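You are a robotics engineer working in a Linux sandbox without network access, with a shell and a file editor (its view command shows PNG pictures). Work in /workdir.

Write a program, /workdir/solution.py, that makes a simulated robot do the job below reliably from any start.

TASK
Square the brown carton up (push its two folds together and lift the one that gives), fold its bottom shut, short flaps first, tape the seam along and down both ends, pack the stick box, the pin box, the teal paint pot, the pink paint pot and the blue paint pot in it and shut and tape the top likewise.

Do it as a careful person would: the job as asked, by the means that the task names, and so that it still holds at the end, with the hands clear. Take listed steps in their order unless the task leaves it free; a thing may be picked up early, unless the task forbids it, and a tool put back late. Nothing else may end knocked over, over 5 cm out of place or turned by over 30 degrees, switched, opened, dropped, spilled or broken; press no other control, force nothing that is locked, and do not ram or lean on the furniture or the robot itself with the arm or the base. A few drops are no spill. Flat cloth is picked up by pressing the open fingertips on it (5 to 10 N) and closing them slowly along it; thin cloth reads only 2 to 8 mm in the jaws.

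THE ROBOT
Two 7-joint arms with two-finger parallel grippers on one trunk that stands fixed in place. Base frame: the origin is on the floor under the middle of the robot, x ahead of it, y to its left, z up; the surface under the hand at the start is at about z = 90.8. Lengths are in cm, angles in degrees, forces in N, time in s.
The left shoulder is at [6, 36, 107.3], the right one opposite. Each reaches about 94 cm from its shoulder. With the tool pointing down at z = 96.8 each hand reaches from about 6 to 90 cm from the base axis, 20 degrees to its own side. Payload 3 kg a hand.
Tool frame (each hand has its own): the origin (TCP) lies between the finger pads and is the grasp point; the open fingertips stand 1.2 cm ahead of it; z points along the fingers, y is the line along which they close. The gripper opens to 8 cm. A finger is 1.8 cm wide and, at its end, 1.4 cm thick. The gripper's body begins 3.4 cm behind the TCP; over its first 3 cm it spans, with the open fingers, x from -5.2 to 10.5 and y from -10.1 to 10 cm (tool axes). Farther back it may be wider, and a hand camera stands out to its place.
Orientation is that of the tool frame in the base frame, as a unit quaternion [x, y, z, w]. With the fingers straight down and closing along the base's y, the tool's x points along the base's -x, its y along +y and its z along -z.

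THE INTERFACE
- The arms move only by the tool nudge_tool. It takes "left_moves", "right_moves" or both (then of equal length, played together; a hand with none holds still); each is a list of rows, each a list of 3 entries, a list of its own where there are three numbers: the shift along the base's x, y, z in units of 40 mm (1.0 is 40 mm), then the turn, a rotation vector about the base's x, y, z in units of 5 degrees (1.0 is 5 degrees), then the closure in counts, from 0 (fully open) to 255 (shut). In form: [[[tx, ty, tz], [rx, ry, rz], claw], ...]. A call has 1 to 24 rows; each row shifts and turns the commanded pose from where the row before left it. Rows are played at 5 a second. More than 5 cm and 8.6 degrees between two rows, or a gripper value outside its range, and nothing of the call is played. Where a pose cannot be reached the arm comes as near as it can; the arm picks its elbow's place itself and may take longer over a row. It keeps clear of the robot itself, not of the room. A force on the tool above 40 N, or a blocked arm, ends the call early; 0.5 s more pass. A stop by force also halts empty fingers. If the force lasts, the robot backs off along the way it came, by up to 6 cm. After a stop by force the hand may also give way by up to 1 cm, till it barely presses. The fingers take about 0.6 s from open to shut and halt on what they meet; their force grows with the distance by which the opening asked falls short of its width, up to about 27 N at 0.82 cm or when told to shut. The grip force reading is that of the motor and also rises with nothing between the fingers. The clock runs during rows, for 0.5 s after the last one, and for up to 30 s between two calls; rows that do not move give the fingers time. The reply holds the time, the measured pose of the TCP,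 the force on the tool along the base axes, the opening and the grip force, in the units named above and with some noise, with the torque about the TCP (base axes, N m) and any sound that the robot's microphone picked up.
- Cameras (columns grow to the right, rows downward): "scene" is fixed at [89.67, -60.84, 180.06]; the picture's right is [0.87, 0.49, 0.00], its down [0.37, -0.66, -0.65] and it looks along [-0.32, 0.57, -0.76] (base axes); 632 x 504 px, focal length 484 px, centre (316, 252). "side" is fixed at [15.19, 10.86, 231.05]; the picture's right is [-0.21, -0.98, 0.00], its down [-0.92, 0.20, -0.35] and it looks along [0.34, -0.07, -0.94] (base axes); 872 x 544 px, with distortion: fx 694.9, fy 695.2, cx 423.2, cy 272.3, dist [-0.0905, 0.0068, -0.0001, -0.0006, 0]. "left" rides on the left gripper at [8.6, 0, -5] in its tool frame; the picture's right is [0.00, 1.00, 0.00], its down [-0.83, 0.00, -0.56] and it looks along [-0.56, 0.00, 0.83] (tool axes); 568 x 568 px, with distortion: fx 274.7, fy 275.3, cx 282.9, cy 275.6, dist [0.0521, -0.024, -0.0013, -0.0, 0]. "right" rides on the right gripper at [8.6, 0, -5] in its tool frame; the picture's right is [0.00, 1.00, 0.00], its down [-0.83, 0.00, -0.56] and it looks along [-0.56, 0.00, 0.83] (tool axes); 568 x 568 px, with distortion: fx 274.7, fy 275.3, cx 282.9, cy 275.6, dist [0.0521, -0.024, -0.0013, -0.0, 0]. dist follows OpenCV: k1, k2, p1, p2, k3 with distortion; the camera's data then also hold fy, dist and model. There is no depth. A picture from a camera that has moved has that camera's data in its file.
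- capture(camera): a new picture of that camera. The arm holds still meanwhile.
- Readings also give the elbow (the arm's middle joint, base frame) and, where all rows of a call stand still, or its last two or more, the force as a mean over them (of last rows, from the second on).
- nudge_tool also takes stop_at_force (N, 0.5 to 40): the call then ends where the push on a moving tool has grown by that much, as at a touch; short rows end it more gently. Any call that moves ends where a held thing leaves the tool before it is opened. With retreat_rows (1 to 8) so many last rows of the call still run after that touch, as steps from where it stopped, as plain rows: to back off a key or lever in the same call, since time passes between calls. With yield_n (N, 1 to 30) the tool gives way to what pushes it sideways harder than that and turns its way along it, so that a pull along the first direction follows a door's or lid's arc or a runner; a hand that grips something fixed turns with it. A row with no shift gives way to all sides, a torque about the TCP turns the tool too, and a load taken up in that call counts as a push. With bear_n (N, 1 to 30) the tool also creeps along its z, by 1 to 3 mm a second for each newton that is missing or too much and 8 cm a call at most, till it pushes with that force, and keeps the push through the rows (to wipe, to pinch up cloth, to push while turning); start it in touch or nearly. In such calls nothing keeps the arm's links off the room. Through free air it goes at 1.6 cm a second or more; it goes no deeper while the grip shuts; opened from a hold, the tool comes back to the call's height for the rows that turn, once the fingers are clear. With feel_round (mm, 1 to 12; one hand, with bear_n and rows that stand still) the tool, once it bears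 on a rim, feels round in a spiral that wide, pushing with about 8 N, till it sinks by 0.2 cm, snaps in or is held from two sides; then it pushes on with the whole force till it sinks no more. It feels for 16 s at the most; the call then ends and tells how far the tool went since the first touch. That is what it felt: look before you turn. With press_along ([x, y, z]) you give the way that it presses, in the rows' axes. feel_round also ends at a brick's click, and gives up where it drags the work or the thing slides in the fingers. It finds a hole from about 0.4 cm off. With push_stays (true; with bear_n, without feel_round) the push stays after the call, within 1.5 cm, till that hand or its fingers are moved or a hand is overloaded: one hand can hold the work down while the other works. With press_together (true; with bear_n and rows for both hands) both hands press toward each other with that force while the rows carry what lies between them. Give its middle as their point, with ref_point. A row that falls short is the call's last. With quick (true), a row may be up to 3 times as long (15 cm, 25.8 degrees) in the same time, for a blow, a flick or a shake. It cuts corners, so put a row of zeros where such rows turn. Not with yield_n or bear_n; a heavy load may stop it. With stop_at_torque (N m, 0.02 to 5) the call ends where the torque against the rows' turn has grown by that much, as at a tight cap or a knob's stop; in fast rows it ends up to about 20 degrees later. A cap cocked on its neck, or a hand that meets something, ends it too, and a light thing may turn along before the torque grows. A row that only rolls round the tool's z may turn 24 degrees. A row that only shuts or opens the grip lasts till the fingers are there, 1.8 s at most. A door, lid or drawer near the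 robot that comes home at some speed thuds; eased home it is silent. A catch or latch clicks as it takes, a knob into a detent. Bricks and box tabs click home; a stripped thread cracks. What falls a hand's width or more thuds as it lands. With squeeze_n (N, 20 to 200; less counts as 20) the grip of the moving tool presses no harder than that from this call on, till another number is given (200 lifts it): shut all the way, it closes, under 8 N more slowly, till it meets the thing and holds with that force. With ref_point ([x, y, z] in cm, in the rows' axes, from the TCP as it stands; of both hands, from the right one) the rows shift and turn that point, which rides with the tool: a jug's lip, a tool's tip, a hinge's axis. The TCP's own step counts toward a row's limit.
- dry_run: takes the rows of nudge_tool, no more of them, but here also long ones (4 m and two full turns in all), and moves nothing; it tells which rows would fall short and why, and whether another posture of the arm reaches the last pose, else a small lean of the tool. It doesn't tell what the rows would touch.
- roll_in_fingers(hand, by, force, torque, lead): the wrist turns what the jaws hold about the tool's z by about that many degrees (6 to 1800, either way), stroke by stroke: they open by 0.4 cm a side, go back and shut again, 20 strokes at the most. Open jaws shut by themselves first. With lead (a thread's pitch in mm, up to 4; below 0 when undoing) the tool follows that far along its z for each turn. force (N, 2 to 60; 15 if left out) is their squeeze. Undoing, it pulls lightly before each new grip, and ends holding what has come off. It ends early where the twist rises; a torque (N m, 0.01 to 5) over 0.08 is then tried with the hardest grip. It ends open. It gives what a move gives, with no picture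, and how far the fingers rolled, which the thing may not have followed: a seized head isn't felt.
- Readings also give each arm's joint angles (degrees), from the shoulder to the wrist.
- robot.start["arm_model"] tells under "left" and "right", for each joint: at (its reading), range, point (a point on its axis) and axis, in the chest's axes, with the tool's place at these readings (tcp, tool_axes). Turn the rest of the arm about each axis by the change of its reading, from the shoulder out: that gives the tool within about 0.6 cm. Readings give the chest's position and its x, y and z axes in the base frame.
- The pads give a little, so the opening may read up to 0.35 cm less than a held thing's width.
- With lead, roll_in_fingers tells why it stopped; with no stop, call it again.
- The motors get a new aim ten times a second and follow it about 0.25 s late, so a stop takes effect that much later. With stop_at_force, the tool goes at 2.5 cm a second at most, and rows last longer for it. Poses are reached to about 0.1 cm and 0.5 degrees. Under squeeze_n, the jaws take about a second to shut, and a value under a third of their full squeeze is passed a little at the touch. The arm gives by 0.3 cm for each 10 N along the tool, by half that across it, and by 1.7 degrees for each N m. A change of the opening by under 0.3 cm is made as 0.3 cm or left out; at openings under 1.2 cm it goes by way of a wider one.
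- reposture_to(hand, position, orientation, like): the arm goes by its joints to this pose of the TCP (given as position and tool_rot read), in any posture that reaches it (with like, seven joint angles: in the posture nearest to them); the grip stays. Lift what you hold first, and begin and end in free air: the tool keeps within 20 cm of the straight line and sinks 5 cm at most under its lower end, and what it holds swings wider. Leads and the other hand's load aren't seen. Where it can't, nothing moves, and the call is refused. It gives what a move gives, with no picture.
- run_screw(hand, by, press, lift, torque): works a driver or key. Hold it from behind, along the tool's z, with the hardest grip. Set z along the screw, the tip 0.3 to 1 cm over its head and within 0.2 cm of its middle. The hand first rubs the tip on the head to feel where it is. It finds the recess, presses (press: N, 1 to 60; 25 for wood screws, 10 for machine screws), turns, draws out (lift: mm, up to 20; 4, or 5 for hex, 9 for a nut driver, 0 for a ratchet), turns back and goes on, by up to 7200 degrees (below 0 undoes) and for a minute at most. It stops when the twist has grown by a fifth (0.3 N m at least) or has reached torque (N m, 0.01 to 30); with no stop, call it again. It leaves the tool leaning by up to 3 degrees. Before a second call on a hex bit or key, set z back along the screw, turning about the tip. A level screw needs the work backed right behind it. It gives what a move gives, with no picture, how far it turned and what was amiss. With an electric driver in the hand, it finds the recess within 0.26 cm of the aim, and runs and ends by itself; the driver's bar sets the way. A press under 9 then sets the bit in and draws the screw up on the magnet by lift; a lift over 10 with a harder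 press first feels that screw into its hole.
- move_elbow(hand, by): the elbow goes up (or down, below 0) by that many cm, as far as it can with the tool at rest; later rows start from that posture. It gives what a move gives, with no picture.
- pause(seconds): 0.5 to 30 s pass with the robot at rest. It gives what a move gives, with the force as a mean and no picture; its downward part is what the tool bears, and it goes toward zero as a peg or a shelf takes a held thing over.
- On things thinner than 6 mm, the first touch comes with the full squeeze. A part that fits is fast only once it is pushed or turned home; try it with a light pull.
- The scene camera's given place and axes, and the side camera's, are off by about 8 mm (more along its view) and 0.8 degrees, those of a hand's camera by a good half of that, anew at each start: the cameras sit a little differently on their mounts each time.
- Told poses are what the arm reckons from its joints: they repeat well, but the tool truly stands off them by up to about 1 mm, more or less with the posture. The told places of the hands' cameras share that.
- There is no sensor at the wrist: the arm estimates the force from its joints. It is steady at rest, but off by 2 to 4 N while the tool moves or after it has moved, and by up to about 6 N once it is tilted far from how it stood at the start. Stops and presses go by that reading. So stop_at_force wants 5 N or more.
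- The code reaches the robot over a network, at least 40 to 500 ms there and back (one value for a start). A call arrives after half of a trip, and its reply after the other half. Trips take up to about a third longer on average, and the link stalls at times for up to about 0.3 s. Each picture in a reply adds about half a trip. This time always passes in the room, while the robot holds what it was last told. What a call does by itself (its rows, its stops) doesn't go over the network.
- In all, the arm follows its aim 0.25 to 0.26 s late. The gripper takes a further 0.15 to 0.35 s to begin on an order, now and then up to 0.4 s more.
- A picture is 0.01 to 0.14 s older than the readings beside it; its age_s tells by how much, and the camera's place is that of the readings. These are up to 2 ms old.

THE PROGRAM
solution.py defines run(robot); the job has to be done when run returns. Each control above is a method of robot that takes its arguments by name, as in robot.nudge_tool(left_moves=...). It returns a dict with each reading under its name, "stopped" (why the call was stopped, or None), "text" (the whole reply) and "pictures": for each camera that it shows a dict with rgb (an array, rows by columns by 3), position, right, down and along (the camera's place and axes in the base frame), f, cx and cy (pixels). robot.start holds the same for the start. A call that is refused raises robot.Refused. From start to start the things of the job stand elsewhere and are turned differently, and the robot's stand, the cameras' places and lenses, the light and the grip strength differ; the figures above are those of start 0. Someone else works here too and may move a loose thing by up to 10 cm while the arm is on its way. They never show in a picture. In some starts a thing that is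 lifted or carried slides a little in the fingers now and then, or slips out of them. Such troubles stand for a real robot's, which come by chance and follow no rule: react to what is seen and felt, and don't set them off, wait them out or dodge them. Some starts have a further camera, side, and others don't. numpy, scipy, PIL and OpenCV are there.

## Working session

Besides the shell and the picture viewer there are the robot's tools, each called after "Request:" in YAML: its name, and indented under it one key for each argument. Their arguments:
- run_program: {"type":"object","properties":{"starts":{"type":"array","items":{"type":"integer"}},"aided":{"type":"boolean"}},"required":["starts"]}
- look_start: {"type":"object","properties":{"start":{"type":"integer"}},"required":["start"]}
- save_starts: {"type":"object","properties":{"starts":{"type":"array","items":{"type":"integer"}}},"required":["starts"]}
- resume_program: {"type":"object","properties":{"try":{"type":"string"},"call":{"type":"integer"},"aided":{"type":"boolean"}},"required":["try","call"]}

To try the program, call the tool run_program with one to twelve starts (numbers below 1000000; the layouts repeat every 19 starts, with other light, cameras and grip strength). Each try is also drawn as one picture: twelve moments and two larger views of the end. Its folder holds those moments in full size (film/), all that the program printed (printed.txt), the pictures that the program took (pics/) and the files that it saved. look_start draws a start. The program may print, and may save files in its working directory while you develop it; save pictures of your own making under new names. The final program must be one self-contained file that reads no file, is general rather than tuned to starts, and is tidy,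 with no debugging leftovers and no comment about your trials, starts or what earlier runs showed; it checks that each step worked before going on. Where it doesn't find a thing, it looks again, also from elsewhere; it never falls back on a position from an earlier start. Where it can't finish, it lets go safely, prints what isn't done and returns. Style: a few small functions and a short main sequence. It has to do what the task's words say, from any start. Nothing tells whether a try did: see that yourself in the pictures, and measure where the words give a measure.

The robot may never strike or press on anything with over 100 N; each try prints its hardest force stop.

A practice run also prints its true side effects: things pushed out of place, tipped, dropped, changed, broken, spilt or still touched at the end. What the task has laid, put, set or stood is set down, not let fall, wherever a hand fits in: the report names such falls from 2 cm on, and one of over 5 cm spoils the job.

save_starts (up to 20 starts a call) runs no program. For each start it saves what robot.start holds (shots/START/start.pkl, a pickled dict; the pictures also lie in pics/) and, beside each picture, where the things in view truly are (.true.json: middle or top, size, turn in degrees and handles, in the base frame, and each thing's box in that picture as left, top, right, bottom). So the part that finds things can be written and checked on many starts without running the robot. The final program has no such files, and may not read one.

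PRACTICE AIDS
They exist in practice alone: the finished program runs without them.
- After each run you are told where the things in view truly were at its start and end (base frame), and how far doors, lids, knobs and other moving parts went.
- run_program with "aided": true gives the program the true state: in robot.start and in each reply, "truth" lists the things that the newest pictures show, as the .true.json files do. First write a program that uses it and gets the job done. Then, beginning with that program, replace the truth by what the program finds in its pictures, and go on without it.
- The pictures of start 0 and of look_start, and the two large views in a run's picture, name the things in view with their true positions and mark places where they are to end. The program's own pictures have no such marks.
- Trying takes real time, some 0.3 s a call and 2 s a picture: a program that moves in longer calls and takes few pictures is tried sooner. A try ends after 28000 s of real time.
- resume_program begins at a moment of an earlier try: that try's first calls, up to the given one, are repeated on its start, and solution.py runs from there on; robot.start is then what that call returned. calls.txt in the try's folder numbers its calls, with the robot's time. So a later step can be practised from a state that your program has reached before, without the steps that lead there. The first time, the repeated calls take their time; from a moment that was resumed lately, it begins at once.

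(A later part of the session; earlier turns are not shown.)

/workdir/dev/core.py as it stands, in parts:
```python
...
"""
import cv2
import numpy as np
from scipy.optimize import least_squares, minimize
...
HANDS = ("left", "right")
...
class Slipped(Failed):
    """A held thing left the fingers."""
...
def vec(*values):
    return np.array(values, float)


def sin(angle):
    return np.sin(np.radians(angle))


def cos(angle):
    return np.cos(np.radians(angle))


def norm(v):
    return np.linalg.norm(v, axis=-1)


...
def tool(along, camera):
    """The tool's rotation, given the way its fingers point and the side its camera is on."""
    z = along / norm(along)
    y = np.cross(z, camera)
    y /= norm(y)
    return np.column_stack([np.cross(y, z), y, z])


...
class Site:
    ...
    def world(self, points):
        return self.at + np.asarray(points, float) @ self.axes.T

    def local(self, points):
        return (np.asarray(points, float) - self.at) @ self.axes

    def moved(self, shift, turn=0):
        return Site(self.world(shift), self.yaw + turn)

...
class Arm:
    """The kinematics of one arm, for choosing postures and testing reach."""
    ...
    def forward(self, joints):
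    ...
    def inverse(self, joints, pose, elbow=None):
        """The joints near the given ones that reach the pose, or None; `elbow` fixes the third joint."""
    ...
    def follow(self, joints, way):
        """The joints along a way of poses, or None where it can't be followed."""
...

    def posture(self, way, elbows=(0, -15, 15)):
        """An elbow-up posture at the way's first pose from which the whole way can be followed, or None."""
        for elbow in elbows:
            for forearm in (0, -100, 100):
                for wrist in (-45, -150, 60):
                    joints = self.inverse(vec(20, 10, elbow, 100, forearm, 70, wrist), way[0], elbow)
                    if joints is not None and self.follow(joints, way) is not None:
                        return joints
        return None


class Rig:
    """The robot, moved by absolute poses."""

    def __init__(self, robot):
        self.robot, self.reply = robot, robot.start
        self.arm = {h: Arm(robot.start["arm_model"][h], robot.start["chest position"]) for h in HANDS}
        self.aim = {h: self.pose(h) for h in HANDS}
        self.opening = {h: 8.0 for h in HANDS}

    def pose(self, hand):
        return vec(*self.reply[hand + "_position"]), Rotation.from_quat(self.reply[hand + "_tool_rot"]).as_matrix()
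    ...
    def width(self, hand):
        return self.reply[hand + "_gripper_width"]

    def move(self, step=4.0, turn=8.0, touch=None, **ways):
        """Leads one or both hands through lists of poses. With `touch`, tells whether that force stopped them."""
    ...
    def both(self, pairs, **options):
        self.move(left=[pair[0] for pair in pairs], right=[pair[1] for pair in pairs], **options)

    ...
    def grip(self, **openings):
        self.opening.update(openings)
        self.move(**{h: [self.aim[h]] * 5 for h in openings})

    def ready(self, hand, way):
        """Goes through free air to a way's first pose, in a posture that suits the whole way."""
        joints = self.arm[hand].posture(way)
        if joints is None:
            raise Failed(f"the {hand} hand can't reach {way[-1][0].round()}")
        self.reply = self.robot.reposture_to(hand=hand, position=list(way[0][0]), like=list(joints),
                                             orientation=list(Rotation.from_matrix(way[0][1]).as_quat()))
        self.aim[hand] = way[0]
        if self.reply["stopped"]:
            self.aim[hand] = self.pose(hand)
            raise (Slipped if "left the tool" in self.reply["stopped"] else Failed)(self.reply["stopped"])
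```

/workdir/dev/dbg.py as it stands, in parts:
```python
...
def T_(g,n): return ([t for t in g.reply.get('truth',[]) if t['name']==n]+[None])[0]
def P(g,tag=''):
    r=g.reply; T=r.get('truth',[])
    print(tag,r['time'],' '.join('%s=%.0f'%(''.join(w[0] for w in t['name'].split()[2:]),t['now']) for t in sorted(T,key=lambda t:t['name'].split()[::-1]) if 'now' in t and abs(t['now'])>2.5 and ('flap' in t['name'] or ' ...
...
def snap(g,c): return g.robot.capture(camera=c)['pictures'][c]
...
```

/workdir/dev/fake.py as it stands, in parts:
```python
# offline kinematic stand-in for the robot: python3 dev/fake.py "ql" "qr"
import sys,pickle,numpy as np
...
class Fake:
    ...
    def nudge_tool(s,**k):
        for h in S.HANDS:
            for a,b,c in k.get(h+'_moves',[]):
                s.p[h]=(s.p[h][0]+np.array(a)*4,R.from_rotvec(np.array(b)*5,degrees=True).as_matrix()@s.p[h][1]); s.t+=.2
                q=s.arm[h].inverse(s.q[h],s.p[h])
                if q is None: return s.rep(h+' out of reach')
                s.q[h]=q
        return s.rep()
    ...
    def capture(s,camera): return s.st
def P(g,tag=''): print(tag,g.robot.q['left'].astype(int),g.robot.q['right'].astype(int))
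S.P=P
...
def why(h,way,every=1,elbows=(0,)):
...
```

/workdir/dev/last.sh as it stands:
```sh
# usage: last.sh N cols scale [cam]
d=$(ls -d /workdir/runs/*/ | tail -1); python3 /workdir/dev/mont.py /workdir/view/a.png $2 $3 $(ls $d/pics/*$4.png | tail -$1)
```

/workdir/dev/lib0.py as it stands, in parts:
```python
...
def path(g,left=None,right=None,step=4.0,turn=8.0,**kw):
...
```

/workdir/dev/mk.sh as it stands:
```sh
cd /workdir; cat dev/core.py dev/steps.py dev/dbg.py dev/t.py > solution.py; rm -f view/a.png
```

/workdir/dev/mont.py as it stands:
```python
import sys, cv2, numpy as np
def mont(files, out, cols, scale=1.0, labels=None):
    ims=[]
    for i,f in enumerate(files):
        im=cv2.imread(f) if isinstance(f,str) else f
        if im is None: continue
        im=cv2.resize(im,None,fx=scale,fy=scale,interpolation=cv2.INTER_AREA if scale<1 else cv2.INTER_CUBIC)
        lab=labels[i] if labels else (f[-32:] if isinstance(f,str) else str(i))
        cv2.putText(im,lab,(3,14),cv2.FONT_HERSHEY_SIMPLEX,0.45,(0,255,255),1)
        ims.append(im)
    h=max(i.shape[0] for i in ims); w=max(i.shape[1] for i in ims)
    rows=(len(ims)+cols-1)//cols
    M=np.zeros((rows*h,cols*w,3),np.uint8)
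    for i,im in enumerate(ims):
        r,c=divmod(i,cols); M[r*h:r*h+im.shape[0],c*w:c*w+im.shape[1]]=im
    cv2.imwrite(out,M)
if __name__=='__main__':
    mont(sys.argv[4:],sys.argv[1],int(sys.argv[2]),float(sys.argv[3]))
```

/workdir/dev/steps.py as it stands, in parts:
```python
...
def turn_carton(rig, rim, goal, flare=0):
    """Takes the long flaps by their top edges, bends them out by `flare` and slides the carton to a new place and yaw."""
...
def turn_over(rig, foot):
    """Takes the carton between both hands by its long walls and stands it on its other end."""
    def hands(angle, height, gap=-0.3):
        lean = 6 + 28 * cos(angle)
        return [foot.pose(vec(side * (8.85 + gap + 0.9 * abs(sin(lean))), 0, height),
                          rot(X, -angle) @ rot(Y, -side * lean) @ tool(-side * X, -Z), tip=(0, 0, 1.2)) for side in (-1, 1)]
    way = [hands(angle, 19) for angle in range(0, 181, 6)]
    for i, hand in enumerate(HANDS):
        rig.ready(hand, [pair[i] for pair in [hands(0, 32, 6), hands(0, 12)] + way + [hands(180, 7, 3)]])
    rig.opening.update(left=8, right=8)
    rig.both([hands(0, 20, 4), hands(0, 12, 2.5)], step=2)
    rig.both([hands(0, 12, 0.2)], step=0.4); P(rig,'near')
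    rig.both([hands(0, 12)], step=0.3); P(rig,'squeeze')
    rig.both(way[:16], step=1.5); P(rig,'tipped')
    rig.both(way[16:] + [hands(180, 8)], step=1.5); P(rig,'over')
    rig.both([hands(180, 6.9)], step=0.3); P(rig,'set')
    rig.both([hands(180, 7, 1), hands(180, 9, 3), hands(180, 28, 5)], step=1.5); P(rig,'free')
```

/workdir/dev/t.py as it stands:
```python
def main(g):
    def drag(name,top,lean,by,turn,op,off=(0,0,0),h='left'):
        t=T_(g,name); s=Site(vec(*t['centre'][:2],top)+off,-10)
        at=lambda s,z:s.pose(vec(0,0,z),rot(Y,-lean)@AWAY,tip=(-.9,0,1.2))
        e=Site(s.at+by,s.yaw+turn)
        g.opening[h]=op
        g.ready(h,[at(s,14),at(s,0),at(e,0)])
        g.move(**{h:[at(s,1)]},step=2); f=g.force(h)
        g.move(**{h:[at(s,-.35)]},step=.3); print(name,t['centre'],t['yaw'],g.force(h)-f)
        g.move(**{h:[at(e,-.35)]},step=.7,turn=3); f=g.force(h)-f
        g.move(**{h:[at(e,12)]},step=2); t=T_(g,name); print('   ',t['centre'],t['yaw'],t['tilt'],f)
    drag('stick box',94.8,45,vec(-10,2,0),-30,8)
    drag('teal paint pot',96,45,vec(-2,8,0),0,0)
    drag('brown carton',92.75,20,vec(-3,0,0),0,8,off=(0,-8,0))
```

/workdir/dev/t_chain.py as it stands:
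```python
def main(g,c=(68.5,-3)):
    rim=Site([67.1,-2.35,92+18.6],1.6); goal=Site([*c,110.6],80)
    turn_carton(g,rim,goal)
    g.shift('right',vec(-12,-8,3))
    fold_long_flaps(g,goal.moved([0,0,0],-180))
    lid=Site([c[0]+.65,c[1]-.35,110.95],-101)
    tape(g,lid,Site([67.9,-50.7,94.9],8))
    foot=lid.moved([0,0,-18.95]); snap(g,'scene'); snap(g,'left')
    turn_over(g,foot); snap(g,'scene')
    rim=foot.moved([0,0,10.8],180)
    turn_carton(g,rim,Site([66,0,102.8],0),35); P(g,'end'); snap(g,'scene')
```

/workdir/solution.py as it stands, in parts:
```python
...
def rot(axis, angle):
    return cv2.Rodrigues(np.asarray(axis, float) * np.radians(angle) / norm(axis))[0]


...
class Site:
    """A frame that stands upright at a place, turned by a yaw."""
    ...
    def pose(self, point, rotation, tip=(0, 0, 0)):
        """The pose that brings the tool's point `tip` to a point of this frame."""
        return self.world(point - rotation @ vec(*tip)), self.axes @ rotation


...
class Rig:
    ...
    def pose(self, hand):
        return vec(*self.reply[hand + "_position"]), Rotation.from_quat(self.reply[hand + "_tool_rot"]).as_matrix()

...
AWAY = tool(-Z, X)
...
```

View /workdir/view/a.png

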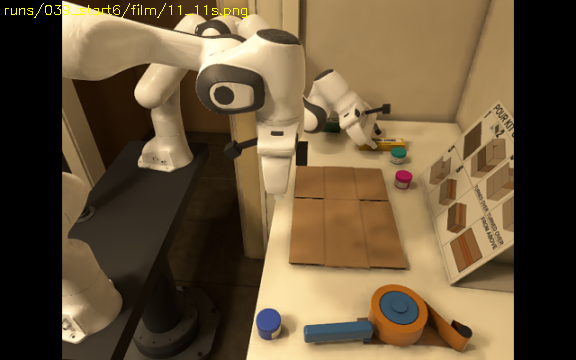

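```bash
cd /workdir
python3 - <<'E'
s=open('dev/core.py').read()
a=s.index('    def posture('); b=s.index('class Rig')
s=s[:a]+'''    def leftmost(self, joints):
        """How far to the left the elbow or the forearm reaches."""
        points, axes = self.forward(joints)[2:]
        return max(points[3, 1] + 11.5, points[5, 1] + 7.5 * max(axes[5, 1], 0) + 6)

    def posture(self, way, limit):
        """The joints at a way's first pose from which it can be followed, tucked in so as to stay right of y = limit.

        Also tells by how much the limit is passed; that is infinite where the way can't be followed.
        """
        best = None, np.inf
        for elbow in (0, -20, -40, -60, 20):
            for forearm, wrist in product((0, -100, 100), (-45, -150, 60)):
                joints = self.inverse(vec(20 - elbow / 2, 10, elbow, 100, forearm, 70, wrist), way[0], elbow)
                trail = None if joints is None else self.follow(joints, way)
                if trail is not None:
                    best = min(best, (joints, max(map(self.leftmost, trail)) - limit), key=lambda option: option[1])
                    break
            if best[1] <= 0:
                break
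        return best


'''+s[b:]
s=s.replace("joints = self.arm[hand].posture(way)\n","joints = self.arm[hand].posture(way, self.limit)[0]\n")
s=s.replace("        self.opening = {h: 8.0 for h in HANDS}\n","        self.opening = {h: 8.0 for h in HANDS}\n        self.limit = self.arm[\"left\"].shoulder[1] + 4\n")
s=s.replace("import cv2\n","from itertools import product\n\nimport cv2\n")
open('dev/core.py','w').write(s)
s=open('dev/t.py').read()
s=s.replace("vec(-10,2,0),-30,8)","vec(-10,2,0),-30,0)")
open('dev/t.py','w').write(s)
s=open('dev/fake.py').read()
s=s.replace("g.robot.q['right'].astype(int))","g.robot.q['right'].astype(int),'sway %.1f'%g.arm['left'].leftmost(g.robot.q['left']))")
open('dev/fake.py','w').write(s)
E
cat dev/core.py dev/steps.py dev/dbg.py dev/t_chain.py > solution.py; time python3 dev/fake.py | grep -v "^top\|^down\|^[0-9]\|^edge"; sh dev/mk.sh
```

```text
   repo left [ 37  46 -59  43  71 101 -81]
   repo right [ 37  23   0  58 -12 106 -56]
pinched [ 47  46 -61  57  69  92 -86] [ 36  16   0  80 -12  91 -55] sway 33.3
flared [ 47  46 -61  57  69  92 -86] [ 36  16   0  80 -12  91 -55] sway 33.3
turned [ 109   53 -103  110   60   58  -17] [  23   11    0   92   -9   64 -143] sway 22.0
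   repo right [  50  -20    0  147 -109   66  -49]
   repo left [ 24  33   0  51  29  87 105]
held [26 29  0 74 30 69 96] [  45  -10   -6  137 -118   58  -45] sway 37.4
up [18 23 -2 70 30 83 93] [  46    0   -3  129 -115   63 -104] sway 41.4
astride [30 27  3 72 -5 71 24] [  46    0   -3  129 -115   63 -104] sway 36.1
out [30 27  3 72 -5 71 24] [  50   -6    1  137 -109   69 -106] sway 36.1
low [ 32  18   1  91 -13  48  31] [  43  -36   -7  156 -117   56 -114] sway 37.6
   repo right [-13  13   0 102   8  48 -25]
hanging [ 32  20   1  96 -14  41  32] [-31  13  -4  85  71 105  55] sway 37.1
over [ 32  20   1  96 -14  41  32] [ 3 28 12 64 67 57 73] sway 37.1
wall [ 32  20   1  96 -14  41  32] [ 2 27 14 77 72 55 68] sway 37.1
up [ 32  20   1  96 -14  41  32] [ 2 22 14 77 71 54 68] sway 37.1
beside [11 28  3 87 60 72 69] [ 2 20 13 77 70 59 82] sway 42.5
laid [ 8 19  2 90 58 80 72] [  9  25 -23 109  28  33 -40] sway 44.6
None
   repo left [  38   40  -59   63   88  110 -100]
   repo right [  2   1   0 103  58  71 -95]
near [  50   45  -57   84   90   96 -118] [   6   14    4  113   70   54 -114] sway 33.3
squeeze [  51   45  -57   84   90   96 -118] [   6   14    4  112   70   53 -114] sway 32.9
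tipped [ 31  45 -37  78 107 114 -27] [ -1  18   5 110  94  82 -39] sway 37.4
over [ 39  44 -40  86  92  95  55] [  2  20   6 114  84  59  50] sway 34.8
set [ 39  45 -40  86  93  95  54] [  2  21   6 114  85  59  49] sway 34.7
free [ 34  35 -45  74  88 105  72] [ -1   3   3 110  73  70  71] sway 40.2
   repo left [ 29  -6   0 121 -15  37  28]
   repo right [  24    8    0   95   -9   63 -141]
pinched [ 28   3   0 120 -17  28  30] [  23   13    0  100  -10   53 -141] sway 42.8
flared [ 21   2   1 124  60  26 -27] [  10    6    4  118   43   32 -181] sway 43.8
turned [  9  39   7  60  26  80 -76] [ 36  11   3  99 -18  72 -42] sway 41.9
end [  7  41   7  51  26  88 -75] [ 37  11   4  93 -18  79 -43] sway 42.7
real	0m1.559s
user	0m1.573s
sys	0m0.053s
```

Request:
run_program:
  starts: [6]
  aided: true

```text
start 6: the program ran to its end; ended at 13 s after 4 calls; force stops 0; side effects: none; picture: runs/040_start6/film.png
truly, at the start (base frame, cm): brown carton middle [71.6, -4.2, 92.2], turned -90.0 degrees; stick box middle [86.7, 21.0, 93.4], turned 1.0 degrees; brown carton inside top [67.1, -4.2, 100.8], turned -90.0 degrees; pin box middle [69.1, 33.3, 93.8], turned -5.0 degrees; teal paint pot middle [91.1, 13.1, 94.0], turned -58.0 degrees; pink paint pot middle [90.3, 0.0, 94.0], turned -87.0 degrees; blue paint pot middle [55.0, -49.4, 94.0], turned 129.0 degrees; brown carton right bottom flap middle [62.6, -24.7, 92.5], turned to -0.0 degrees (shut 90.0, open 0.0); brown carton back bottom flap middle [62.2, -21.2, 93.2], turned to 0.0 degrees (shut 90.0, open 0.0); brown carton right wall middle [71.6, -24.8, 92.5], turned to 2.0 degrees (shut 90.0, open 0.0); brown carton back wall middle [71.6, -21.2, 93.2], turned to 178.0 degrees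 (shut 90.0, open 0.0); brown carton right top flap middle [80.6, -24.7, 92.5], turned to -0.0 degrees (shut 90.0, open 0.0); brown carton back top flap middle [80.9, -21.2, 93.2], turned to 0.0 degrees (shut 90.0, open 0.0); blue tape gun middle [76.9, -47.7, 94.9], turned 8.0 degrees; brown carton front bottom flap middle [62.2, -4.2, 92.2], turned to 0.0 degrees (shut 90.0, open 0.0); brown carton left bottom flap middle [62.6, -0.7, 92.9], turned to 0.0 degrees (shut 90.0, open 0.0)
truly, at the end (base frame, cm): brown carton middle [71.6, -4.2, 92.2], turned -90.0 degrees; stick box middle [84.3, 21.1, 93.4], turned -5.0 degrees; brown carton inside top [67.1, -4.2, 100.8], turned -90.0 degrees; pin box middle [69.1, 33.3, 93.8], turned -5.0 degrees; teal paint pot middle [91.1, 13.1, 94.0], turned -58.0 degrees; pink paint pot middle [90.3, 0.0, 94.0], turned -87.0 degrees; blue paint pot middle [55.0, -49.4, 94.0], turned 129.0 degrees; brown carton left top flap middle [80.6, -0.7, 92.9], turned to 0.0 degrees (shut 90.0, open 0.0); brown carton left wall middle [71.6, -0.7, 92.9], turned to 2.0 degrees (shut 90.0, open 0.0); brown carton front top flap middle [80.9, -4.2, 92.2], turned to 0.0 degrees (shut 90.0, open 0.0); brown carton right bottom flap middle [62.6, -24.7, 92.5], turned to -0.0 degrees (shut 90.0, open 0.0); brown carton back bottom flap middle [62.2, -21.2, 93.2], turned to 0.0 degrees (shut 90.0, open 0.0); wide side unit top drawer middle [74.1, 5.9, 76.0], slid to 0.0 (shut 0.0, open 40.0); brown carton right wall middle [71.6, -24.8, 92.5], turned to 2.0 degrees (shut 90.0, open 0.0); brown carton back wall middle [71.6, -21.2, 93.2], turned to 178.0 degrees (shut 90.0, open 0.0); brown carton left bottom flap middle [62.6, -0.7, 92.9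], turned to 0.0 degrees (shut 90.0, open 0.0)
truly, parts that move: brown carton right bottom flap turns from 90 (shut) to 0 (open) degrees: -0 at the start, -0 to -0 on the way, -0 at the end; brown carton back bottom flap turns from 90 (shut) to 0 (open) degrees: 0 at the start, 0 to 0 on the way, 0 at the end; brown carton right wall turns from 90 (shut) to 0 (open) degrees: 2 at the start, 2 to 2 on the way, 2 at the end; brown carton back wall turns from 90 (shut) to 0 (open) degrees: 178 at the start, 178 to 178 on the way, 178 at the end; brown carton right top flap turns from 90 (shut) to 0 (open) degrees: -0 at the start, -0 to -0 on the way, -0 at the end; brown carton back top flap turns from 90 (shut) to 0 (open) degrees: 0 at the start, 0 to 0 on the way, 0 at the end; brown carton front bottom flap turns from 90 (shut) to 0 (open) degrees: 0 at the start, 0 to 0 on the way, 0 at the end; brown carton left bottom flap turns from 90 (shut) to 0 (open) degrees: 0 at the start, 0 to 0 on the way, 0 at the end
stick box [86.7, 21.0, 93.4] 1.0 [-0.9 -0.4  4.2]
FAILED the arm was stopped: stopped in row 6 (left hand): the arm was blocked (forearm on something outside); the commanded pose is now the measured one [('main', 413), ('drag', 411), ('move', 193)]
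 12.5  (71.6, -4.2, 92.2, -90.0, 0) [-0.3, 0.5, 0.4] [0.6, 0.4, -2.2] 0.0 8.0 
 l p [83.95, 20.0, 96.29] aim [83.95 20.   96.29] T [0.07, 0.21, -0.26] q [3, 39, 10, 97, 2, -1, -191]
 r p [56.23, -30.13, 115.87] aim [ 56.23 -30.21 115.86] T [-0.18, 0.02, -0.02] q [2, -10, 3, 116, 0, 73, 6]
```

```bash
cd /workdir; cat > /tmp/k.py <<'E'
import sys; sys.path.insert(0,'/workdir/dev')
from fake import *
from solution import *
at=lambda s,z:s.pose(vec(0,0,z),rot(Y,-45)@AWAY,tip=(-.9,0,1.2))
s=Site([86.7,21,94.8],-10); e=Site([76.7,23,94.8],-40)
why('left',[at(s,14),at(s,0),at(e,0)],1,(0,-20,-40))
E
python3 /tmp/k.py
```

```text
seed 0 0 -45 [  10   31    0   87   -1   16 -178]
   1 [  10   42    0   90   -1    1 -177] elbow [ 32  30 125] wrist [ 66  24 104]
   2 [ -42   43   53  112  -24    3 -205] elbow [ 29  48 126] wrist [ 58  33 105]
seed -20 0 -45 [  27   32  -20   86   23   17 -194]
   1 [  21   43   -9   89   29    3 -202] elbow [ 32  27 124] wrist [ 65  21 105]
   2 [ -42   43   53  112  -24    3 -205] elbow [ 29  48 126] wrist [ 58  33 105]
```

```bash
cd /workdir
cat > dev/pack.py <<'E'


# ---------------------------------------------------------------- fetching and packing

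SIZES = {"blue paint pot": (4.8, 4.8, 4), "teal paint pot": (4.8, 4.8, 4), "pink paint pot": (4.8, 4.8, 4),
         "pin box": (8.5, 5, 3.6), "stick box": (15.5, 4.5, 2.8)}
LANE = 2.9  # the hand with its camera fills the carton's width when its fingers are this far off the seam
HOLD_OFFSET = {"pin box": 0.7, "stick box": -LANE}


def room(points, solids):
    """The least distance of the points from upright blocks, each given as (site, size)."""
    gaps = [norm(np.maximum(abs(site.local(points)) - vec(*size) * [0.5, 0.5, 1], 0)).min() for site, size in solids]
    return min(gaps, default=np.inf)


def lattice(xs, ys, zs):
    return np.array(list(product(xs, ys, zs)), float)


def footprint(site, size):
    return site.world(lattice(np.linspace(-0.5, 0.5, 9), np.linspace(-0.5, 0.5, 5), [0]) * size)


def hand_points(pose, opening):
    jaw = opening / 2
    points = np.vstack([lattice((-0.9, 0.9), (-jaw - 1.4, -jaw, jaw, jaw + 1.4), [1.2]),
                        lattice((-1, 1), (-jaw - 2.2, jaw + 2.2), [-0.6]),
                        lattice((-2.1, 2.1), np.linspace(-10, 10, 9), (-3.4, -10.5)),
                        lattice((-5.2, 8.2, 11), (-1.7, 1.7), (-4.3, -8.2)),
                        lattice((-5, 5), (-5, 5), (-15, -20, -26))])
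    return pose[0] + points @ pose[1].T


def leaning(azimuth, lean):
    """The tool pointing down with its camera toward an azimuth, then tipped so that the camera comes on top."""
    return rot(Z, azimuth) @ rot(Y, -lean) @ AWAY


def lifted(pose, by):
    return pose[0] + by * Z, pose[1]


def upright_holds(rig, hand, name, site, solids):
    """The camera azimuths and poses with which the hand can take a thing straight from above, roomiest first."""
    side = 1 if hand == "left" else -1
    turns = np.arange(0, 360, 20 if "pot" in name else 180) + site.yaw
    holds = []
    for azimuth in side * ((side * turns + 40) % 360 - 40):
        rotation = leaning(azimuth, 0)
        pose = site.at + rotation @ [HOLD_OFFSET.get(name, 0), 0, 0.8 - SIZES[name][2]], rotation
        gap = room(hand_points(pose, 7.2), solids)
        near = norm((pose[0] - rig.arm[hand].shoulder)[:2]) < 76
        if side * azimuth < 235 and gap > 0.5 and near and pose[0][1] < rig.limit - 12.5:
            holds.append((min(gap, 2.5) - abs(sin(azimuth)) / 2, azimuth, pose))
    return [hold[1:] for hold in sorted(holds, key=lambda hold: -hold[0])]


def plan_packing(rig, hand, name, site, solids, foot, slot):
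    """The hand's way from above a thing down to it, over the carton's flaps and into its slot, or None."""
    lane, end = slot
    last = 0 if lane < 0 else 180 if hand == "left" else -180
    depth = SIZES[name][2] + 0.35 * abs(end)
    inside = foot.pose(vec(LANE * lane, 2.3 * end, depth), rot(X, 12 * end) @ leaning(last, 0))
    over = foot.pose(vec(LANE * lane, 0, 24.5), leaning(last, 0))
    for azimuth, hold in upright_holds(rig, hand, name, site, solids)[:4]:
        gate = foot.world([0, 24 if hand == "left" else -24, 24.5])
        way = [(gate, hold[1]), lifted(hold, 16), hold, lifted(hold, 16), (gate, hold[1])]
        way += [(gate + (over[0] - gate) * k, leaning(azimuth + (last + foot.yaw - azimuth) * k, 0)) for k in (0.5, 1)]
        way += [lifted(over, -12), inside]
        if rig.arm[hand].posture(way, rig.limit)[1] < 1:
            return way
    return None


def take(rig, hand, name, way):
    """Goes down a way with open fingers and grips the thing at its end."""
    rig.opening[hand] = 7.2
    rig.move(**{hand: way[:-1] + [lifted(way[-1], 4)]})
    rig.move(**{hand: way[-1:]}, step=0.8)
    rig.grip(**{hand: SIZES[name][1] - 0.8})
    P(rig,'took '+name)
    if abs(rig.width(hand) - SIZES[name][1]) > 0.5:
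        raise Slipped(f"the {name} isn't in the fingers")


def put_in(rig, hand, name, way, foot, slot):
    """Sets a thing down in the carton and, unless it belongs in the middle, shoves it to its end."""
    lane, end = slot
    rig.ready(hand, way)
    take(rig, hand, name, way[:3])
    rig.move(**{hand: way[3:-2]}, step=2.5, turn=6); P(rig,'over'); snap(rig,hand)
    rig.move(**{hand: way[-2:-1]}, step=1); P(rig,'half')
    rig.move(**{hand: way[-1:]}, step=0.5); P(rig,'in'); I(rig,name,foot)
    rig.grip(**{hand: SIZES[name][1] + 1.2}); I(rig,name,foot)
    if end:
        def finger(y, z):
            return foot.world([LANE * lane, y * end, z]), way[-2][1]
        rig.move(**{hand: [finger(1, 8)]}, step=0.8)
        rig.grip(**{hand: 0})
        rig.move(**{hand: [finger(-1.3, 8), finger(-1.3, 3.8)]}, step=0.8); P(rig,'behind'); I(rig,name,foot)
        rig.move(**{hand: [finger(1, 3.8)]}, step=0.5)
        for opening in (3, 5.5, 8):
            rig.grip(**{hand: opening})
        P(rig,'pushed'); I(rig,name,foot)
        rig.opening[hand] = 6
    rig.move(**{hand: [way[-2], way[-3]]}, step=2); snap(rig,hand)
E
cat >> dev/dbg.py <<'E'
def I(g,n,foot):
    t=T_(g,n)
    if t: print('      ',n,foot.local(t['centre']).round(1),t['yaw'],t['tilt'])
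E
echo 'cd /workdir; cat dev/core.py dev/steps.py dev/pack.py dev/dbg.py dev/t.py > solution.py; rm -f view/a.png' > dev/mk.sh
cat > dev/t.py <<'E'
def main(g):
    foot=Site([68.65,-3,92],-101)
    turn_over(g,foot); snap(g,'scene')
    rim=foot.moved([0,0,10.8],180)
    turn_carton(g,rim,Site([64,-3,102.8],0),35); P(g,'end')
    foot=Site([64,-3,92],0)
    g.ready('left',[(vec(55,22,122),leaning(180,0))])
    solids=[(foot,(22,25,19.3))]
    n='blue paint pot'
    way=plan_packing(g,'right',n,Site([55,-49.4,92],0),solids,foot,(1,-1))
    put_in(g,'right',n,way,foot,(1,-1))
E
sed -i 's/hands(0, 32, 6)/hands(0, 32, 4)/; s/hands(180, 28, 5)/hands(180, 28, 3)/' dev/steps.py
sh dev/mk.sh; python3 dev/fake.py
```

```text
   repo left [  42   38  -59   66   86  108 -101]
   repo right [  4   1   0 103  58  68 -94]
near [  50   44  -56   86   89   96 -119] [   7   13    3  114   70   53 -114] sway 33.6
squeeze [  51   44  -56   86   89   96 -118] [   8   13    3  113   71   53 -114] sway 33.2
tipped [ 32  44 -37  80 106 114 -28] [  0  18   3 111  94  82 -40] sway 37.5
over [ 39  43 -41  87  92  95  54] [  3  19   5 115  85  59  50] sway 34.9
set [ 39  44 -40  87  92  95  54] [  3  20   5 115  86  59  49] sway 34.7
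free [ 37  33 -45  77  87 103  72] [  1   3   3 110  74  67  72] sway 38.8
   repo left [  8  -8  20 123 -10  36  25]
   repo right [  24    8    0   96   -9   63 -141]
pinched [  7   2  20 121 -19  28  31] [  23   12    0  101  -10   53 -140] sway 43.5
flared [  1   1  21 125  59  25 -27] [  11    5    4  118   43   32 -181] sway 44.3
turned [  0  38  27  66  14  74 -70] [ 33   5   5 107 -18  70 -43] sway 43.9
end [ -1  38  27  59  14  81 -69] [ 34   5   6 101 -17  77 -43] sway 44.4
   repo left [ -6 -10  20 107   3  82  13]
   repo right [   8    4    0   99    0   76 -171]
took blue paint pot [ -6 -10  20 107   3  82  13] [  -2    2  -12  134    0   42 -195] sway 44.9
FAILED the blue paint pot isn't in the fingers [('main', 522), ('put_in', 473), ('take', 466)]
 [ -6 -10  20 107   3  82  13] [  -2    2  -12  134    0   42 -195] sway 44.9
 l p [ 55.  22. 122.] aim [ 55.  22. 122.] T [0.0, 0.0, 0.0] q [-6, -10, 20, 107, 3, 82, 13]
 r p [ 55.  -49.4  95.2] aim [ 55.  -49.4  95.2] T [0.0, 0.0, 0.0] q [-2, 2, -12, 134, 0, 42, -195]
```

```bash
cd /workdir; python3 - <<'E'
s=open('dev/core.py').read()
s=s.replace('''"""How far to the left the elbow or the forearm reaches."""''','''"""How far to the left the forearm reaches, or the elbow once it is well ahead of the trunk."""''')
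s=s.replace("return max(points[3, 1] + 11.5, ","elbow = points[3, 1] + 11.5 - max(0, self.shoulder[0] + 18 - points[3, 0])\n        return max(elbow, ")
open('dev/core.py','w').write(s)
s=open('dev/fake.py').read()
s=s.replace("; s.t+=.2\n","; s.t+=.2; s.st[h+'_gripper_width']=8*(1-c/255)+(.8 if c<255 else .35)\n")
open('dev/fake.py','w').write(s)
E
sh dev/mk.sh; python3 dev/fake.py | tail -14
```

```text
   repo left [ 50  -8 -20 122 -20  37  31]
   repo right [  24    8    0   96   -9   63 -141]
pinched [ 49   2 -21 121 -16  27  29] [  23   12    0  101  -10   53 -140] sway 32.9
flared [ 43   1 -21 125  61  26 -28] [  11    5    4  118   43   32 -181] sway 34.0
turned [ 24  37 -12  65  39  80 -79] [ 33   5   5 107 -18  70 -43] sway 38.4
end [ 22  37 -12  58  38  87 -78] [ 34   5   6 101 -17  77 -43] sway 39.6
   repo left [ 15  -9   0 107   0  82  15]
   repo right [   8    4    0   99    0   76 -171]
took blue paint pot [ 15  -9   0 107   0  82  15] [  -2    2  -12  134    0   42 -195] sway 37.6
over [ 15  -9   0 107   0  82  15] [32 26 -5 67  2 85 27] sway 37.6
half [ 15  -9   0 107   0  82  15] [32 27 -5 84  2 68 26] sway 37.6
in [ 15  -9   0 107   0  82  15] [36 33 -8 86 -6 66 31] sway 37.6
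behind [ 15  -9   0 107   0  82  15] [33 32 -4 88  2 58 27] sway 37.6
pushed [ 15  -9   0 107   0  82  15] [31 30 -4 92  3 57 25] sway 37.6
```

Request:
resume_program:
  try: "038_start6"
  call: 175
  aided: true

```text
refused: call: 1 to 140 in that try
```

Request:
resume_program:
  try: "038_start6"
  call: 137
  aided: true

```text
start 6: the program ran to its end; ended at 402 s after 38 calls; force stops 0; side effects: none; picture: runs/041_start6/film.png
truly, at the start (base frame, cm): brown carton middle [71.6, -4.2, 92.2], turned -90.0 degrees; stick box middle [86.7, 21.0, 93.4], turned 1.0 degrees; brown carton inside top [67.1, -4.2, 100.8], turned -90.0 degrees; pin box middle [69.1, 33.3, 93.8], turned -5.0 degrees; teal paint pot middle [91.1, 13.1, 94.0], turned -58.0 degrees; pink paint pot middle [90.3, 0.0, 94.0], turned -87.0 degrees; blue paint pot middle [55.0, -49.4, 94.0], turned 129.0 degrees; brown carton right bottom flap middle [62.6, -24.7, 92.5], turned to -0.0 degrees (shut 90.0, open 0.0); brown carton back bottom flap middle [62.2, -21.2, 93.2], turned to 0.0 degrees (shut 90.0, open 0.0); brown carton right wall middle [71.6, -24.8, 92.5], turned to 2.0 degrees (shut 90.0, open 0.0); brown carton back wall middle [71.6, -21.2, 93.2], turned to 178.0 degrees (shut 90.0, open 0.0); brown carton right top flap middle [80.6, -24.7, 92.5], turned to -0.0 degrees (shut 90.0, open 0.0); brown carton back top flap middle [80.9, -21.2, 93.2], turned to 0.0 degrees (shut 90.0, open 0.0); blue tape gun middle [76.9, -47.7, 94.9], turned 8.0 degrees; brown carton front bottom flap middle [62.2, -4.2, 92.2], turned to 0.0 degrees (shut 90.0, open 0.0); brown carton left bottom flap middle [62.6, -0.7, 92.9], turned to 0.0 degrees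 (shut 90.0, open 0.0)
truly, at the end (base frame, cm): brown carton middle [33.4, 14.4, 20.4], turned 179.0 degrees; stick box middle [86.7, 21.0, 93.4], turned 1.0 degrees; brown carton inside top [31.9, 9.7, 11.9], turned 179.0 degrees; pin box middle [69.1, 33.3, 93.8], turned -5.0 degrees; teal paint pot middle [91.1, 13.1, 94.0], turned -58.0 degrees; pink paint pot middle [90.3, 0.0, 94.0], turned -87.0 degrees; blue paint pot middle [67.0, -12.0, 94.0], turned -45.0 degrees; carton leaflet middle [105.1, -16.2, 105.3], turned -94.0 degrees
truly, parts that move: brown carton right bottom flap turns from 90 (shut) to 0 (open) degrees: -0 at the start, -0 to 92.5 on the way, 90 at the end; brown carton back bottom flap turns from 90 (shut) to 0 (open) degrees: 0 at the start, 0 to 90.3 on the way, 90.2 at the end; brown carton right wall turns from 90 (shut) to 0 (open) degrees: 2 at the start, 2 to 88.8 on the way, 88.1 at the end; brown carton back wall turns from 90 (shut) to 0 (open) degrees: 178 at the start, 91.2 to 178 on the way, 91.9 at the end; brown carton right top flap turns from 90 (shut) to 0 (open) degrees: -0 at the start, -0 to -0 on the way, 0 at the end; brown carton back top flap turns from 90 (shut) to 0 (open) degrees: 0 at the start, -0.6 to 2.1 on the way, 1.1 at the end; brown carton front bottom flap turns from 90 (shut) to 0 (open) degrees: 0 at the start, -0.4 to 90.3 on the way, 90.2 at the end; brown carton left bottom flap turns from 90 (shut) to 0 (open) degrees: 0 at the start, 0 to 92.5 on the way, 90 at the end
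near 304.1 bbf=90 fbf=90 lbf=90 rbf=90 rw=88 (66.3, -11.3, 105.6, -11.0, 90) [0.9, 0.2, 0.3] [2.2, -2.0, -1.6] 8.0 8.0 
squeeze 305.3 bbf=90 fbf=90 lbf=90 rbf=90 rw=88 (66.3, -11.3, 105.6, -11.0, 90) [1.9, 5.1, 1.5] [1.1, -7.8, -1.7] 8.0 8.0 
tipped 310.2 bbf=90 fbf=90 lbf=90 rbf=90 rw=88 (64.4, -10.9, 105.6, -11.0, 90) [1.4, 5.2, 4.7] [1.6, -8.1, 0.9] 7.96 7.94 
over 315.7 bbf=90 fbf=90 lbf=90 rbf=90 rw=88 (50.7, -7.8, 105.6, -13.0, 90) [2.0, 5.7, 2.5] [0.2, -7.8, 5.0] 8.0 8.0 
set 317.2 bbf=90 fbf=90 lbf=90 rbf=90 rw=88 (50.7, -7.8, 105.6, -13.0, 90) [1.4, 5.8, 0.5] [2.0, -7.0, 13.0] 8.0 7.98  r[-0.01, -0.19, 0.64]
free 321.3  (33.1, 14.2, 20.4, 179.0, 170) [1.8, 0.1, 0.9] [2.2, -2.0, -1.7] 8.0 8.0 thud
pinched 336.7  (33.2, 14.2, 20.4, 179.0, 170) [-0.2, 0.8, -0.2] [0.1, -0.2, -1.0] 0.0 0.0 
flared 339.2  (33.2, 14.2, 20.4, 179.0, 170) [0.9, 0.7, 1.7] [2.1, -1.2, -1.1] 0.0 0.0 
turned 344.4  (33.2, 14.2, 20.4, 179.0, 170) [0.1, -1.1, 0.9] [0.2, -0.2, -1.0] 0.0 0.0 
end 348.4  (33.2, 14.2, 20.4, 179.0, 170) [0.2, -1.6, 0.4] [0.3, -0.4, -1.0] 4.99 5.01 
took blue paint pot 362.8  (33.3, 14.3, 20.4, 180.0, 170) [0.8, -0.2, -1.0] [0.9, -0.1, -2.4] 4.99 4.78 
over 373.7  (33.3, 14.3, 20.4, 180.0, 170) [-0.4, 0.3, -0.5] [0.3, -1.8, -2.7] 4.99 4.78 
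half 377.3  (33.3, 14.3, 20.4, 180.0, 170) [-0.3, -0.1, -0.8] [0.4, -0.5, -0.7] 4.99 4.78 
in 381.5  (33.4, 14.3, 20.4, 179.0, 170) [0.2, 0.2, -0.1] [0.9, -0.3, 0.0] 4.99 4.78 
       blue paint pot [ 3.  -2.7  3.3] -50.0 12
       blue paint pot [ 2.8 -3.   2. ] -40.0 0
behind 390.5  (33.4, 14.4, 20.4, 179.0, 170) [0.6, 0.1, -0.8] [1.7, -0.7, -0.5] 4.99 0.0 
       blue paint pot [ 2.8 -3.   2. ] -40.0 0
pushed 398.8  (33.4, 14.4, 20.4, 179.0, 170) [0.6, 0.2, -0.8] [1.1, 0.0, -1.9] 4.99 8.0 
       blue paint pot [ 3. -9.  2.] -45.0 0
```

```bash
cd /workdir; d=$(ls -d runs/*/|tail -1); sed 's/bbf=90 fbf=90 lbf=90 rbf=90//' $d/printed.txt | cut -c1-200 | head -12; sh dev/last.sh 3 3 0.65
```

```text
near 304.1  rw=88 (66.3, -11.3, 105.6, -11.0, 90) [0.9, 0.2, 0.3] [2.2, -2.0, -1.6] 8.0 8.0 
squeeze 305.3  rw=88 (66.3, -11.3, 105.6, -11.0, 90) [1.9, 5.1, 1.5] [1.1, -7.8, -1.7] 8.0 8.0 
tipped 310.2  rw=88 (64.4, -10.9, 105.6, -11.0, 90) [1.4, 5.2, 4.7] [1.6, -8.1, 0.9] 7.96 7.94 
over 315.7  rw=88 (50.7, -7.8, 105.6, -13.0, 90) [2.0, 5.7, 2.5] [0.2, -7.8, 5.0] 8.0 8.0 
set 317.2  rw=88 (50.7, -7.8, 105.6, -13.0, 90) [1.4, 5.8, 0.5] [2.0, -7.0, 13.0] 8.0 7.98  r[-0.01, -0.19, 0.64]
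free 321.3  (33.1, 14.2, 20.4, 179.0, 170) [1.8, 0.1, 0.9] [2.2, -2.0, -1.7] 8.0 8.0 thud
pinched 336.7  (33.2, 14.2, 20.4, 179.0, 170) [-0.2, 0.8, -0.2] [0.1, -0.2, -1.0] 0.0 0.0 
flared 339.2  (33.2, 14.2, 20.4, 179.0, 170) [0.9, 0.7, 1.7] [2.1, -1.2, -1.1] 0.0 0.0 
turned 344.4  (33.2, 14.2, 20.4, 179.0, 170) [0.1, -1.1, 0.9] [0.2, -0.2, -1.0] 0.0 0.0 
end 348.4  (33.2, 14.2, 20.4, 179.0, 170) [0.2, -1.6, 0.4] [0.3, -0.4, -1.0] 4.99 5.01 
took blue paint pot 362.8  (33.3, 14.3, 20.4, 180.0, 170) [0.8, -0.2, -1.0] [0.9, -0.1, -2.4] 4.99 4.78 
over 373.7  (33.3, 14.3, 20.4, 180.0, 170) [-0.4, 0.3, -0.5] [0.3, -1.8, -2.7] 4.99 4.78 
```

View /workdir/view/a.png

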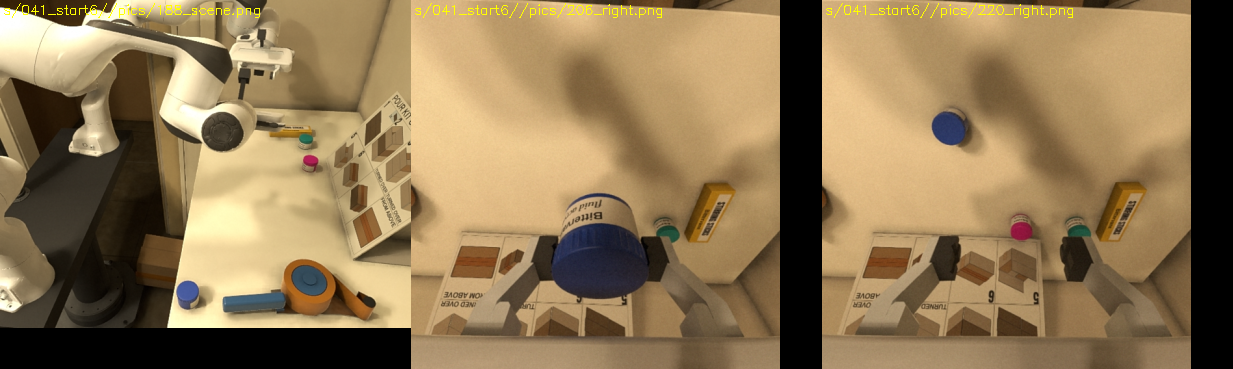

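```bash
cd /workdir; ls runs/041_start6/film | head -5; python3 dev/mont.py view/a.png 2 0.9 $(ls runs/041_start6/film/*|sed -n 3,4p); sed -n 138,146p runs/041_start6/calls.txt
```

```text
00_107s.png
01_125s.png
02_141s.png
03_170s.png
04_190s.png
138 296.5 s reposture_to
139 299.1 s reposture_to
140 302.1 s nudge_tool
141 304.1 s nudge_tool
142 305.3 s nudge_tool
143 310.2 s nudge_tool
144 315.7 s nudge_tool
145 317.2 s nudge_tool
146 321.3 s nudge_tool
```

View /workdir/view/a.png

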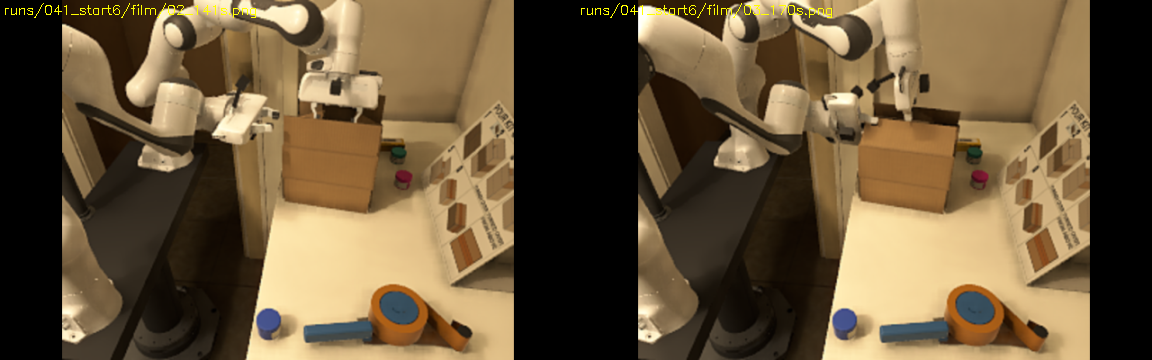

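```bash
cd /workdir; cp dev/t.py dev/t_flip.py; cat > dev/t.py <<'E'
def main(g):
    foot=Site([68.65,-3,92],-101)
    def hands(angle, height, gap=-0.3):
        lean = 6 + 28 * cos(angle)
        return [foot.pose(vec(side * (8.85 + gap + 0.9 * abs(sin(lean))), 0, height),
                          rot(X, -angle) @ rot(Y, -side * lean) @ tool(-side * X, -Z), tip=(0, 0, 1.2)) for side in (-1, 1)]
    g.aim=dict(zip(HANDS,hands(0,12,.2)))
    g.both([hands(0,12,-.5)],step=.3); P(g,'sq')
    for z in (12.5,13.5,16,19):
        g.both([hands(0,z,-.5)],step=.5); P(g,z)
    for a in (10,25,45,70,90):
        g.both([hands(a,19,-.5)],turn=3); P(g,a)
    snap(g,'scene')
E
sh dev/mk.sh
```

```text
(no output)
```

Request:
resume_program:
  try: "041_start6"
  call: 141
  aided: true

```text
start 6: the program ran to its end; ended at 323 s after 11 calls; force stops 0; side effects: kit carton is still touched; kit carton back is still touched; picture: runs/042_start6/film.png
truly, at the start (base frame, cm): brown carton middle [71.6, -4.2, 92.2], turned -90.0 degrees; stick box middle [86.7, 21.0, 93.4], turned 1.0 degrees; brown carton inside top [67.1, -4.2, 100.8], turned -90.0 degrees; pin box middle [69.1, 33.3, 93.8], turned -5.0 degrees; teal paint pot middle [91.1, 13.1, 94.0], turned -58.0 degrees; pink paint pot middle [90.3, 0.0, 94.0], turned -87.0 degrees; blue paint pot middle [55.0, -49.4, 94.0], turned 129.0 degrees; brown carton right bottom flap middle [62.6, -24.7, 92.5], turned to -0.0 degrees (shut 90.0, open 0.0); brown carton back bottom flap middle [62.2, -21.2, 93.2], turned to 0.0 degrees (shut 90.0, open 0.0); brown carton right wall middle [71.6, -24.8, 92.5], turned to 2.0 degrees (shut 90.0, open 0.0); brown carton back wall middle [71.6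, -21.2, 93.2], turned to 178.0 degrees (shut 90.0, open 0.0); brown carton right top flap middle [80.6, -24.7, 92.5], turned to -0.0 degrees (shut 90.0, open 0.0); brown carton back top flap middle [80.9, -21.2, 93.2], turned to 0.0 degrees (shut 90.0, open 0.0); blue tape gun middle [76.9, -47.7, 94.9], turned 8.0 degrees; brown carton front bottom flap middle [62.2, -4.2, 92.2], turned to 0.0 degrees (shut 90.0, open 0.0); brown carton left bottom flap middle [62.6, -0.7, 92.9], turned to 0.0 degrees (shut 90.0, open 0.0)
truly, at the end (base frame, cm): brown carton middle [63.8, -10.9, 105.6], turned -11.0 degrees; stick box middle [86.7, 21.0, 93.4], turned 1.0 degrees; brown carton inside top [65.4, -2.4, 110.1], turned -11.0 degrees; teal paint pot middle [91.1, 13.1, 94.0], turned -58.0 degrees; pink paint pot middle [90.3, 0.0, 94.0], turned -87.0 degrees; blue paint pot middle [55.0, -49.4, 94.0], turned 129.0 degrees; brown carton back bottom flap middle [66.8, 1.8, 110.7], turned to 90.2 degrees (shut 90.0, open 0.0); brown carton back wall middle [67.6, 6.0, 105.6], turned to 91.9 degrees (shut 90.0, open 0.0); brown carton front bottom flap middle [64.6, -6.7, 110.7], turned to 90.2 degrees (shut 90.0, open 0.0); brown carton right bottom flap middle [73.5, -3.8, 110.3], turned to 90.0 degrees (shut 90.0, open 0.0); brown carton right wall middle [77.7, -4.8, 105.6], turned to 88.1 degrees (shut 90.0, open 0.0); brown carton left bottom flap middle [58.0, -1.1, 110.3], turned to 90.0 degrees (shut 90.0, open 0.0); brown carton back top flap middle [67.6, 6.0, 96.3], turned to 1.0 degrees (shut 90.0, open 0.0); brown carton front top flap middle [63.8, -10.9, 96.3], turned to 0.1 degrees (shut 90.0, open 0.0); brown carton left wall middle [53.8, -0.1, 105.6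], turned to 88.1 degrees (shut 90.0, open 0.0); brown carton right top flap middle [77.7, -4.8, 96.7], turned to -0.0 degrees (shut 90.0, open 0.0)
truly, parts that move: brown carton right bottom flap turns from 90 (shut) to 0 (open) degrees: -0 at the start, -0 to 90 on the way, 90 at the end; brown carton back bottom flap turns from 90 (shut) to 0 (open) degrees: 0 at the start, 0 to 90.3 on the way, 90.2 at the end; brown carton right wall turns from 90 (shut) to 0 (open) degrees: 2 at the start, 2 to 88.1 on the way, 88.1 at the end; brown carton back wall turns from 90 (shut) to 0 (open) degrees: 178 at the start, 91.9 to 178 on the way, 91.9 at the end; brown carton right top flap turns from 90 (shut) to 0 (open) degrees: -0 at the start, -0 to -0 on the way, -0 at the end; brown carton back top flap turns from 90 (shut) to 0 (open) degrees: 0 at the start, 0 to 1.7 on the way, 1 at the end; brown carton front bottom flap turns from 90 (shut) to 0 (open) degrees: 0 at the start, 0 to 90.3 on the way, 90.2 at the end; brown carton left bottom flap turns from 90 (shut) to 0 (open) degrees: 0 at the start, 0 to 90 on the way, 90 at the end
sq 305.5 bbf=90 fbf=90 lbf=90 rbf=90 rw=88 (66.3, -11.3, 105.6, -11.0, 90) [2.4, 8.1, 1.2] [0.1, -10.4, -1.7] 8.0 8.0 
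12.5 306.5 bbf=90 fbf=90 lbf=90 rbf=90 rw=88 (66.3, -11.3, 105.6, -11.0, 90) [2.0, 7.8, 0.4] [0.2, -10.6, -2.4] 8.0 8.0 
13.5 307.7 bbf=90 fbf=90 lbf=90 rbf=90 rw=88 (66.3, -11.3, 105.6, -11.0, 90) [1.4, 8.0, -0.2] [-0.6, -10.4, -2.0] 8.0 8.0  l[0.19, 0.54, 0.01]
16 309.6 bbf=90 fbf=90 lbf=90 rbf=90 rw=88 (66.3, -11.3, 105.6, -11.0, 90) [3.5, 10.2, 0.1] [0.3, -10.7, -2.3] 8.0 8.0  l[0.16, 0.54, 0.05]
19 311.5 bbf=90 fbf=90 lbf=90 rbf=90 rw=88 (66.0, -11.2, 106.3, -11.0, 90) [1.8, 5.7, -0.7] [0.4, -7.7, -3.5] 8.0 8.0 
10 313.1 bbf=90 fbf=90 lbf=90 rbf=90 rw=88 (65.8, -11.3, 106.4, -11.0, 90) [-0.7, 4.0, 6.6] [-0.2, -5.1, 3.7] 7.94 7.96 
25 315.3 bbf=90 fbf=90 lbf=90 rbf=90 rw=88 (65.5, -11.2, 105.6, -11.0, 90) [2.7, 7.5, 1.4] [0.1, -11.1, -1.6] 8.0 8.0 
45 317.4 bbf=90 fbf=90 lbf=90 rbf=90 rw=88 (65.6, -11.3, 105.6, -11.0, 90) [1.9, 7.3, 1.1] [0.0, -9.4, -1.8] 8.0 8.0 
70 320.0 bbf=90 fbf=90 lbf=90 rbf=90 rw=88 (64.9, -11.2, 105.6, -11.0, 90) [5.0, 6.7, 4.9] [2.1, -10.8, 0.6] 7.96 7.96  r[0.11, -0.54, 0.21]
90 322.4 bbf=90 fbf=90 lbf=90 rbf=90 rw=88 (63.8, -10.9, 105.6, -11.0, 90) [3.5, 7.4, 6.0] [3.1, -12.5, 1.5] 7.94 7.94  r[0.1, -0.52, 0.21]
```

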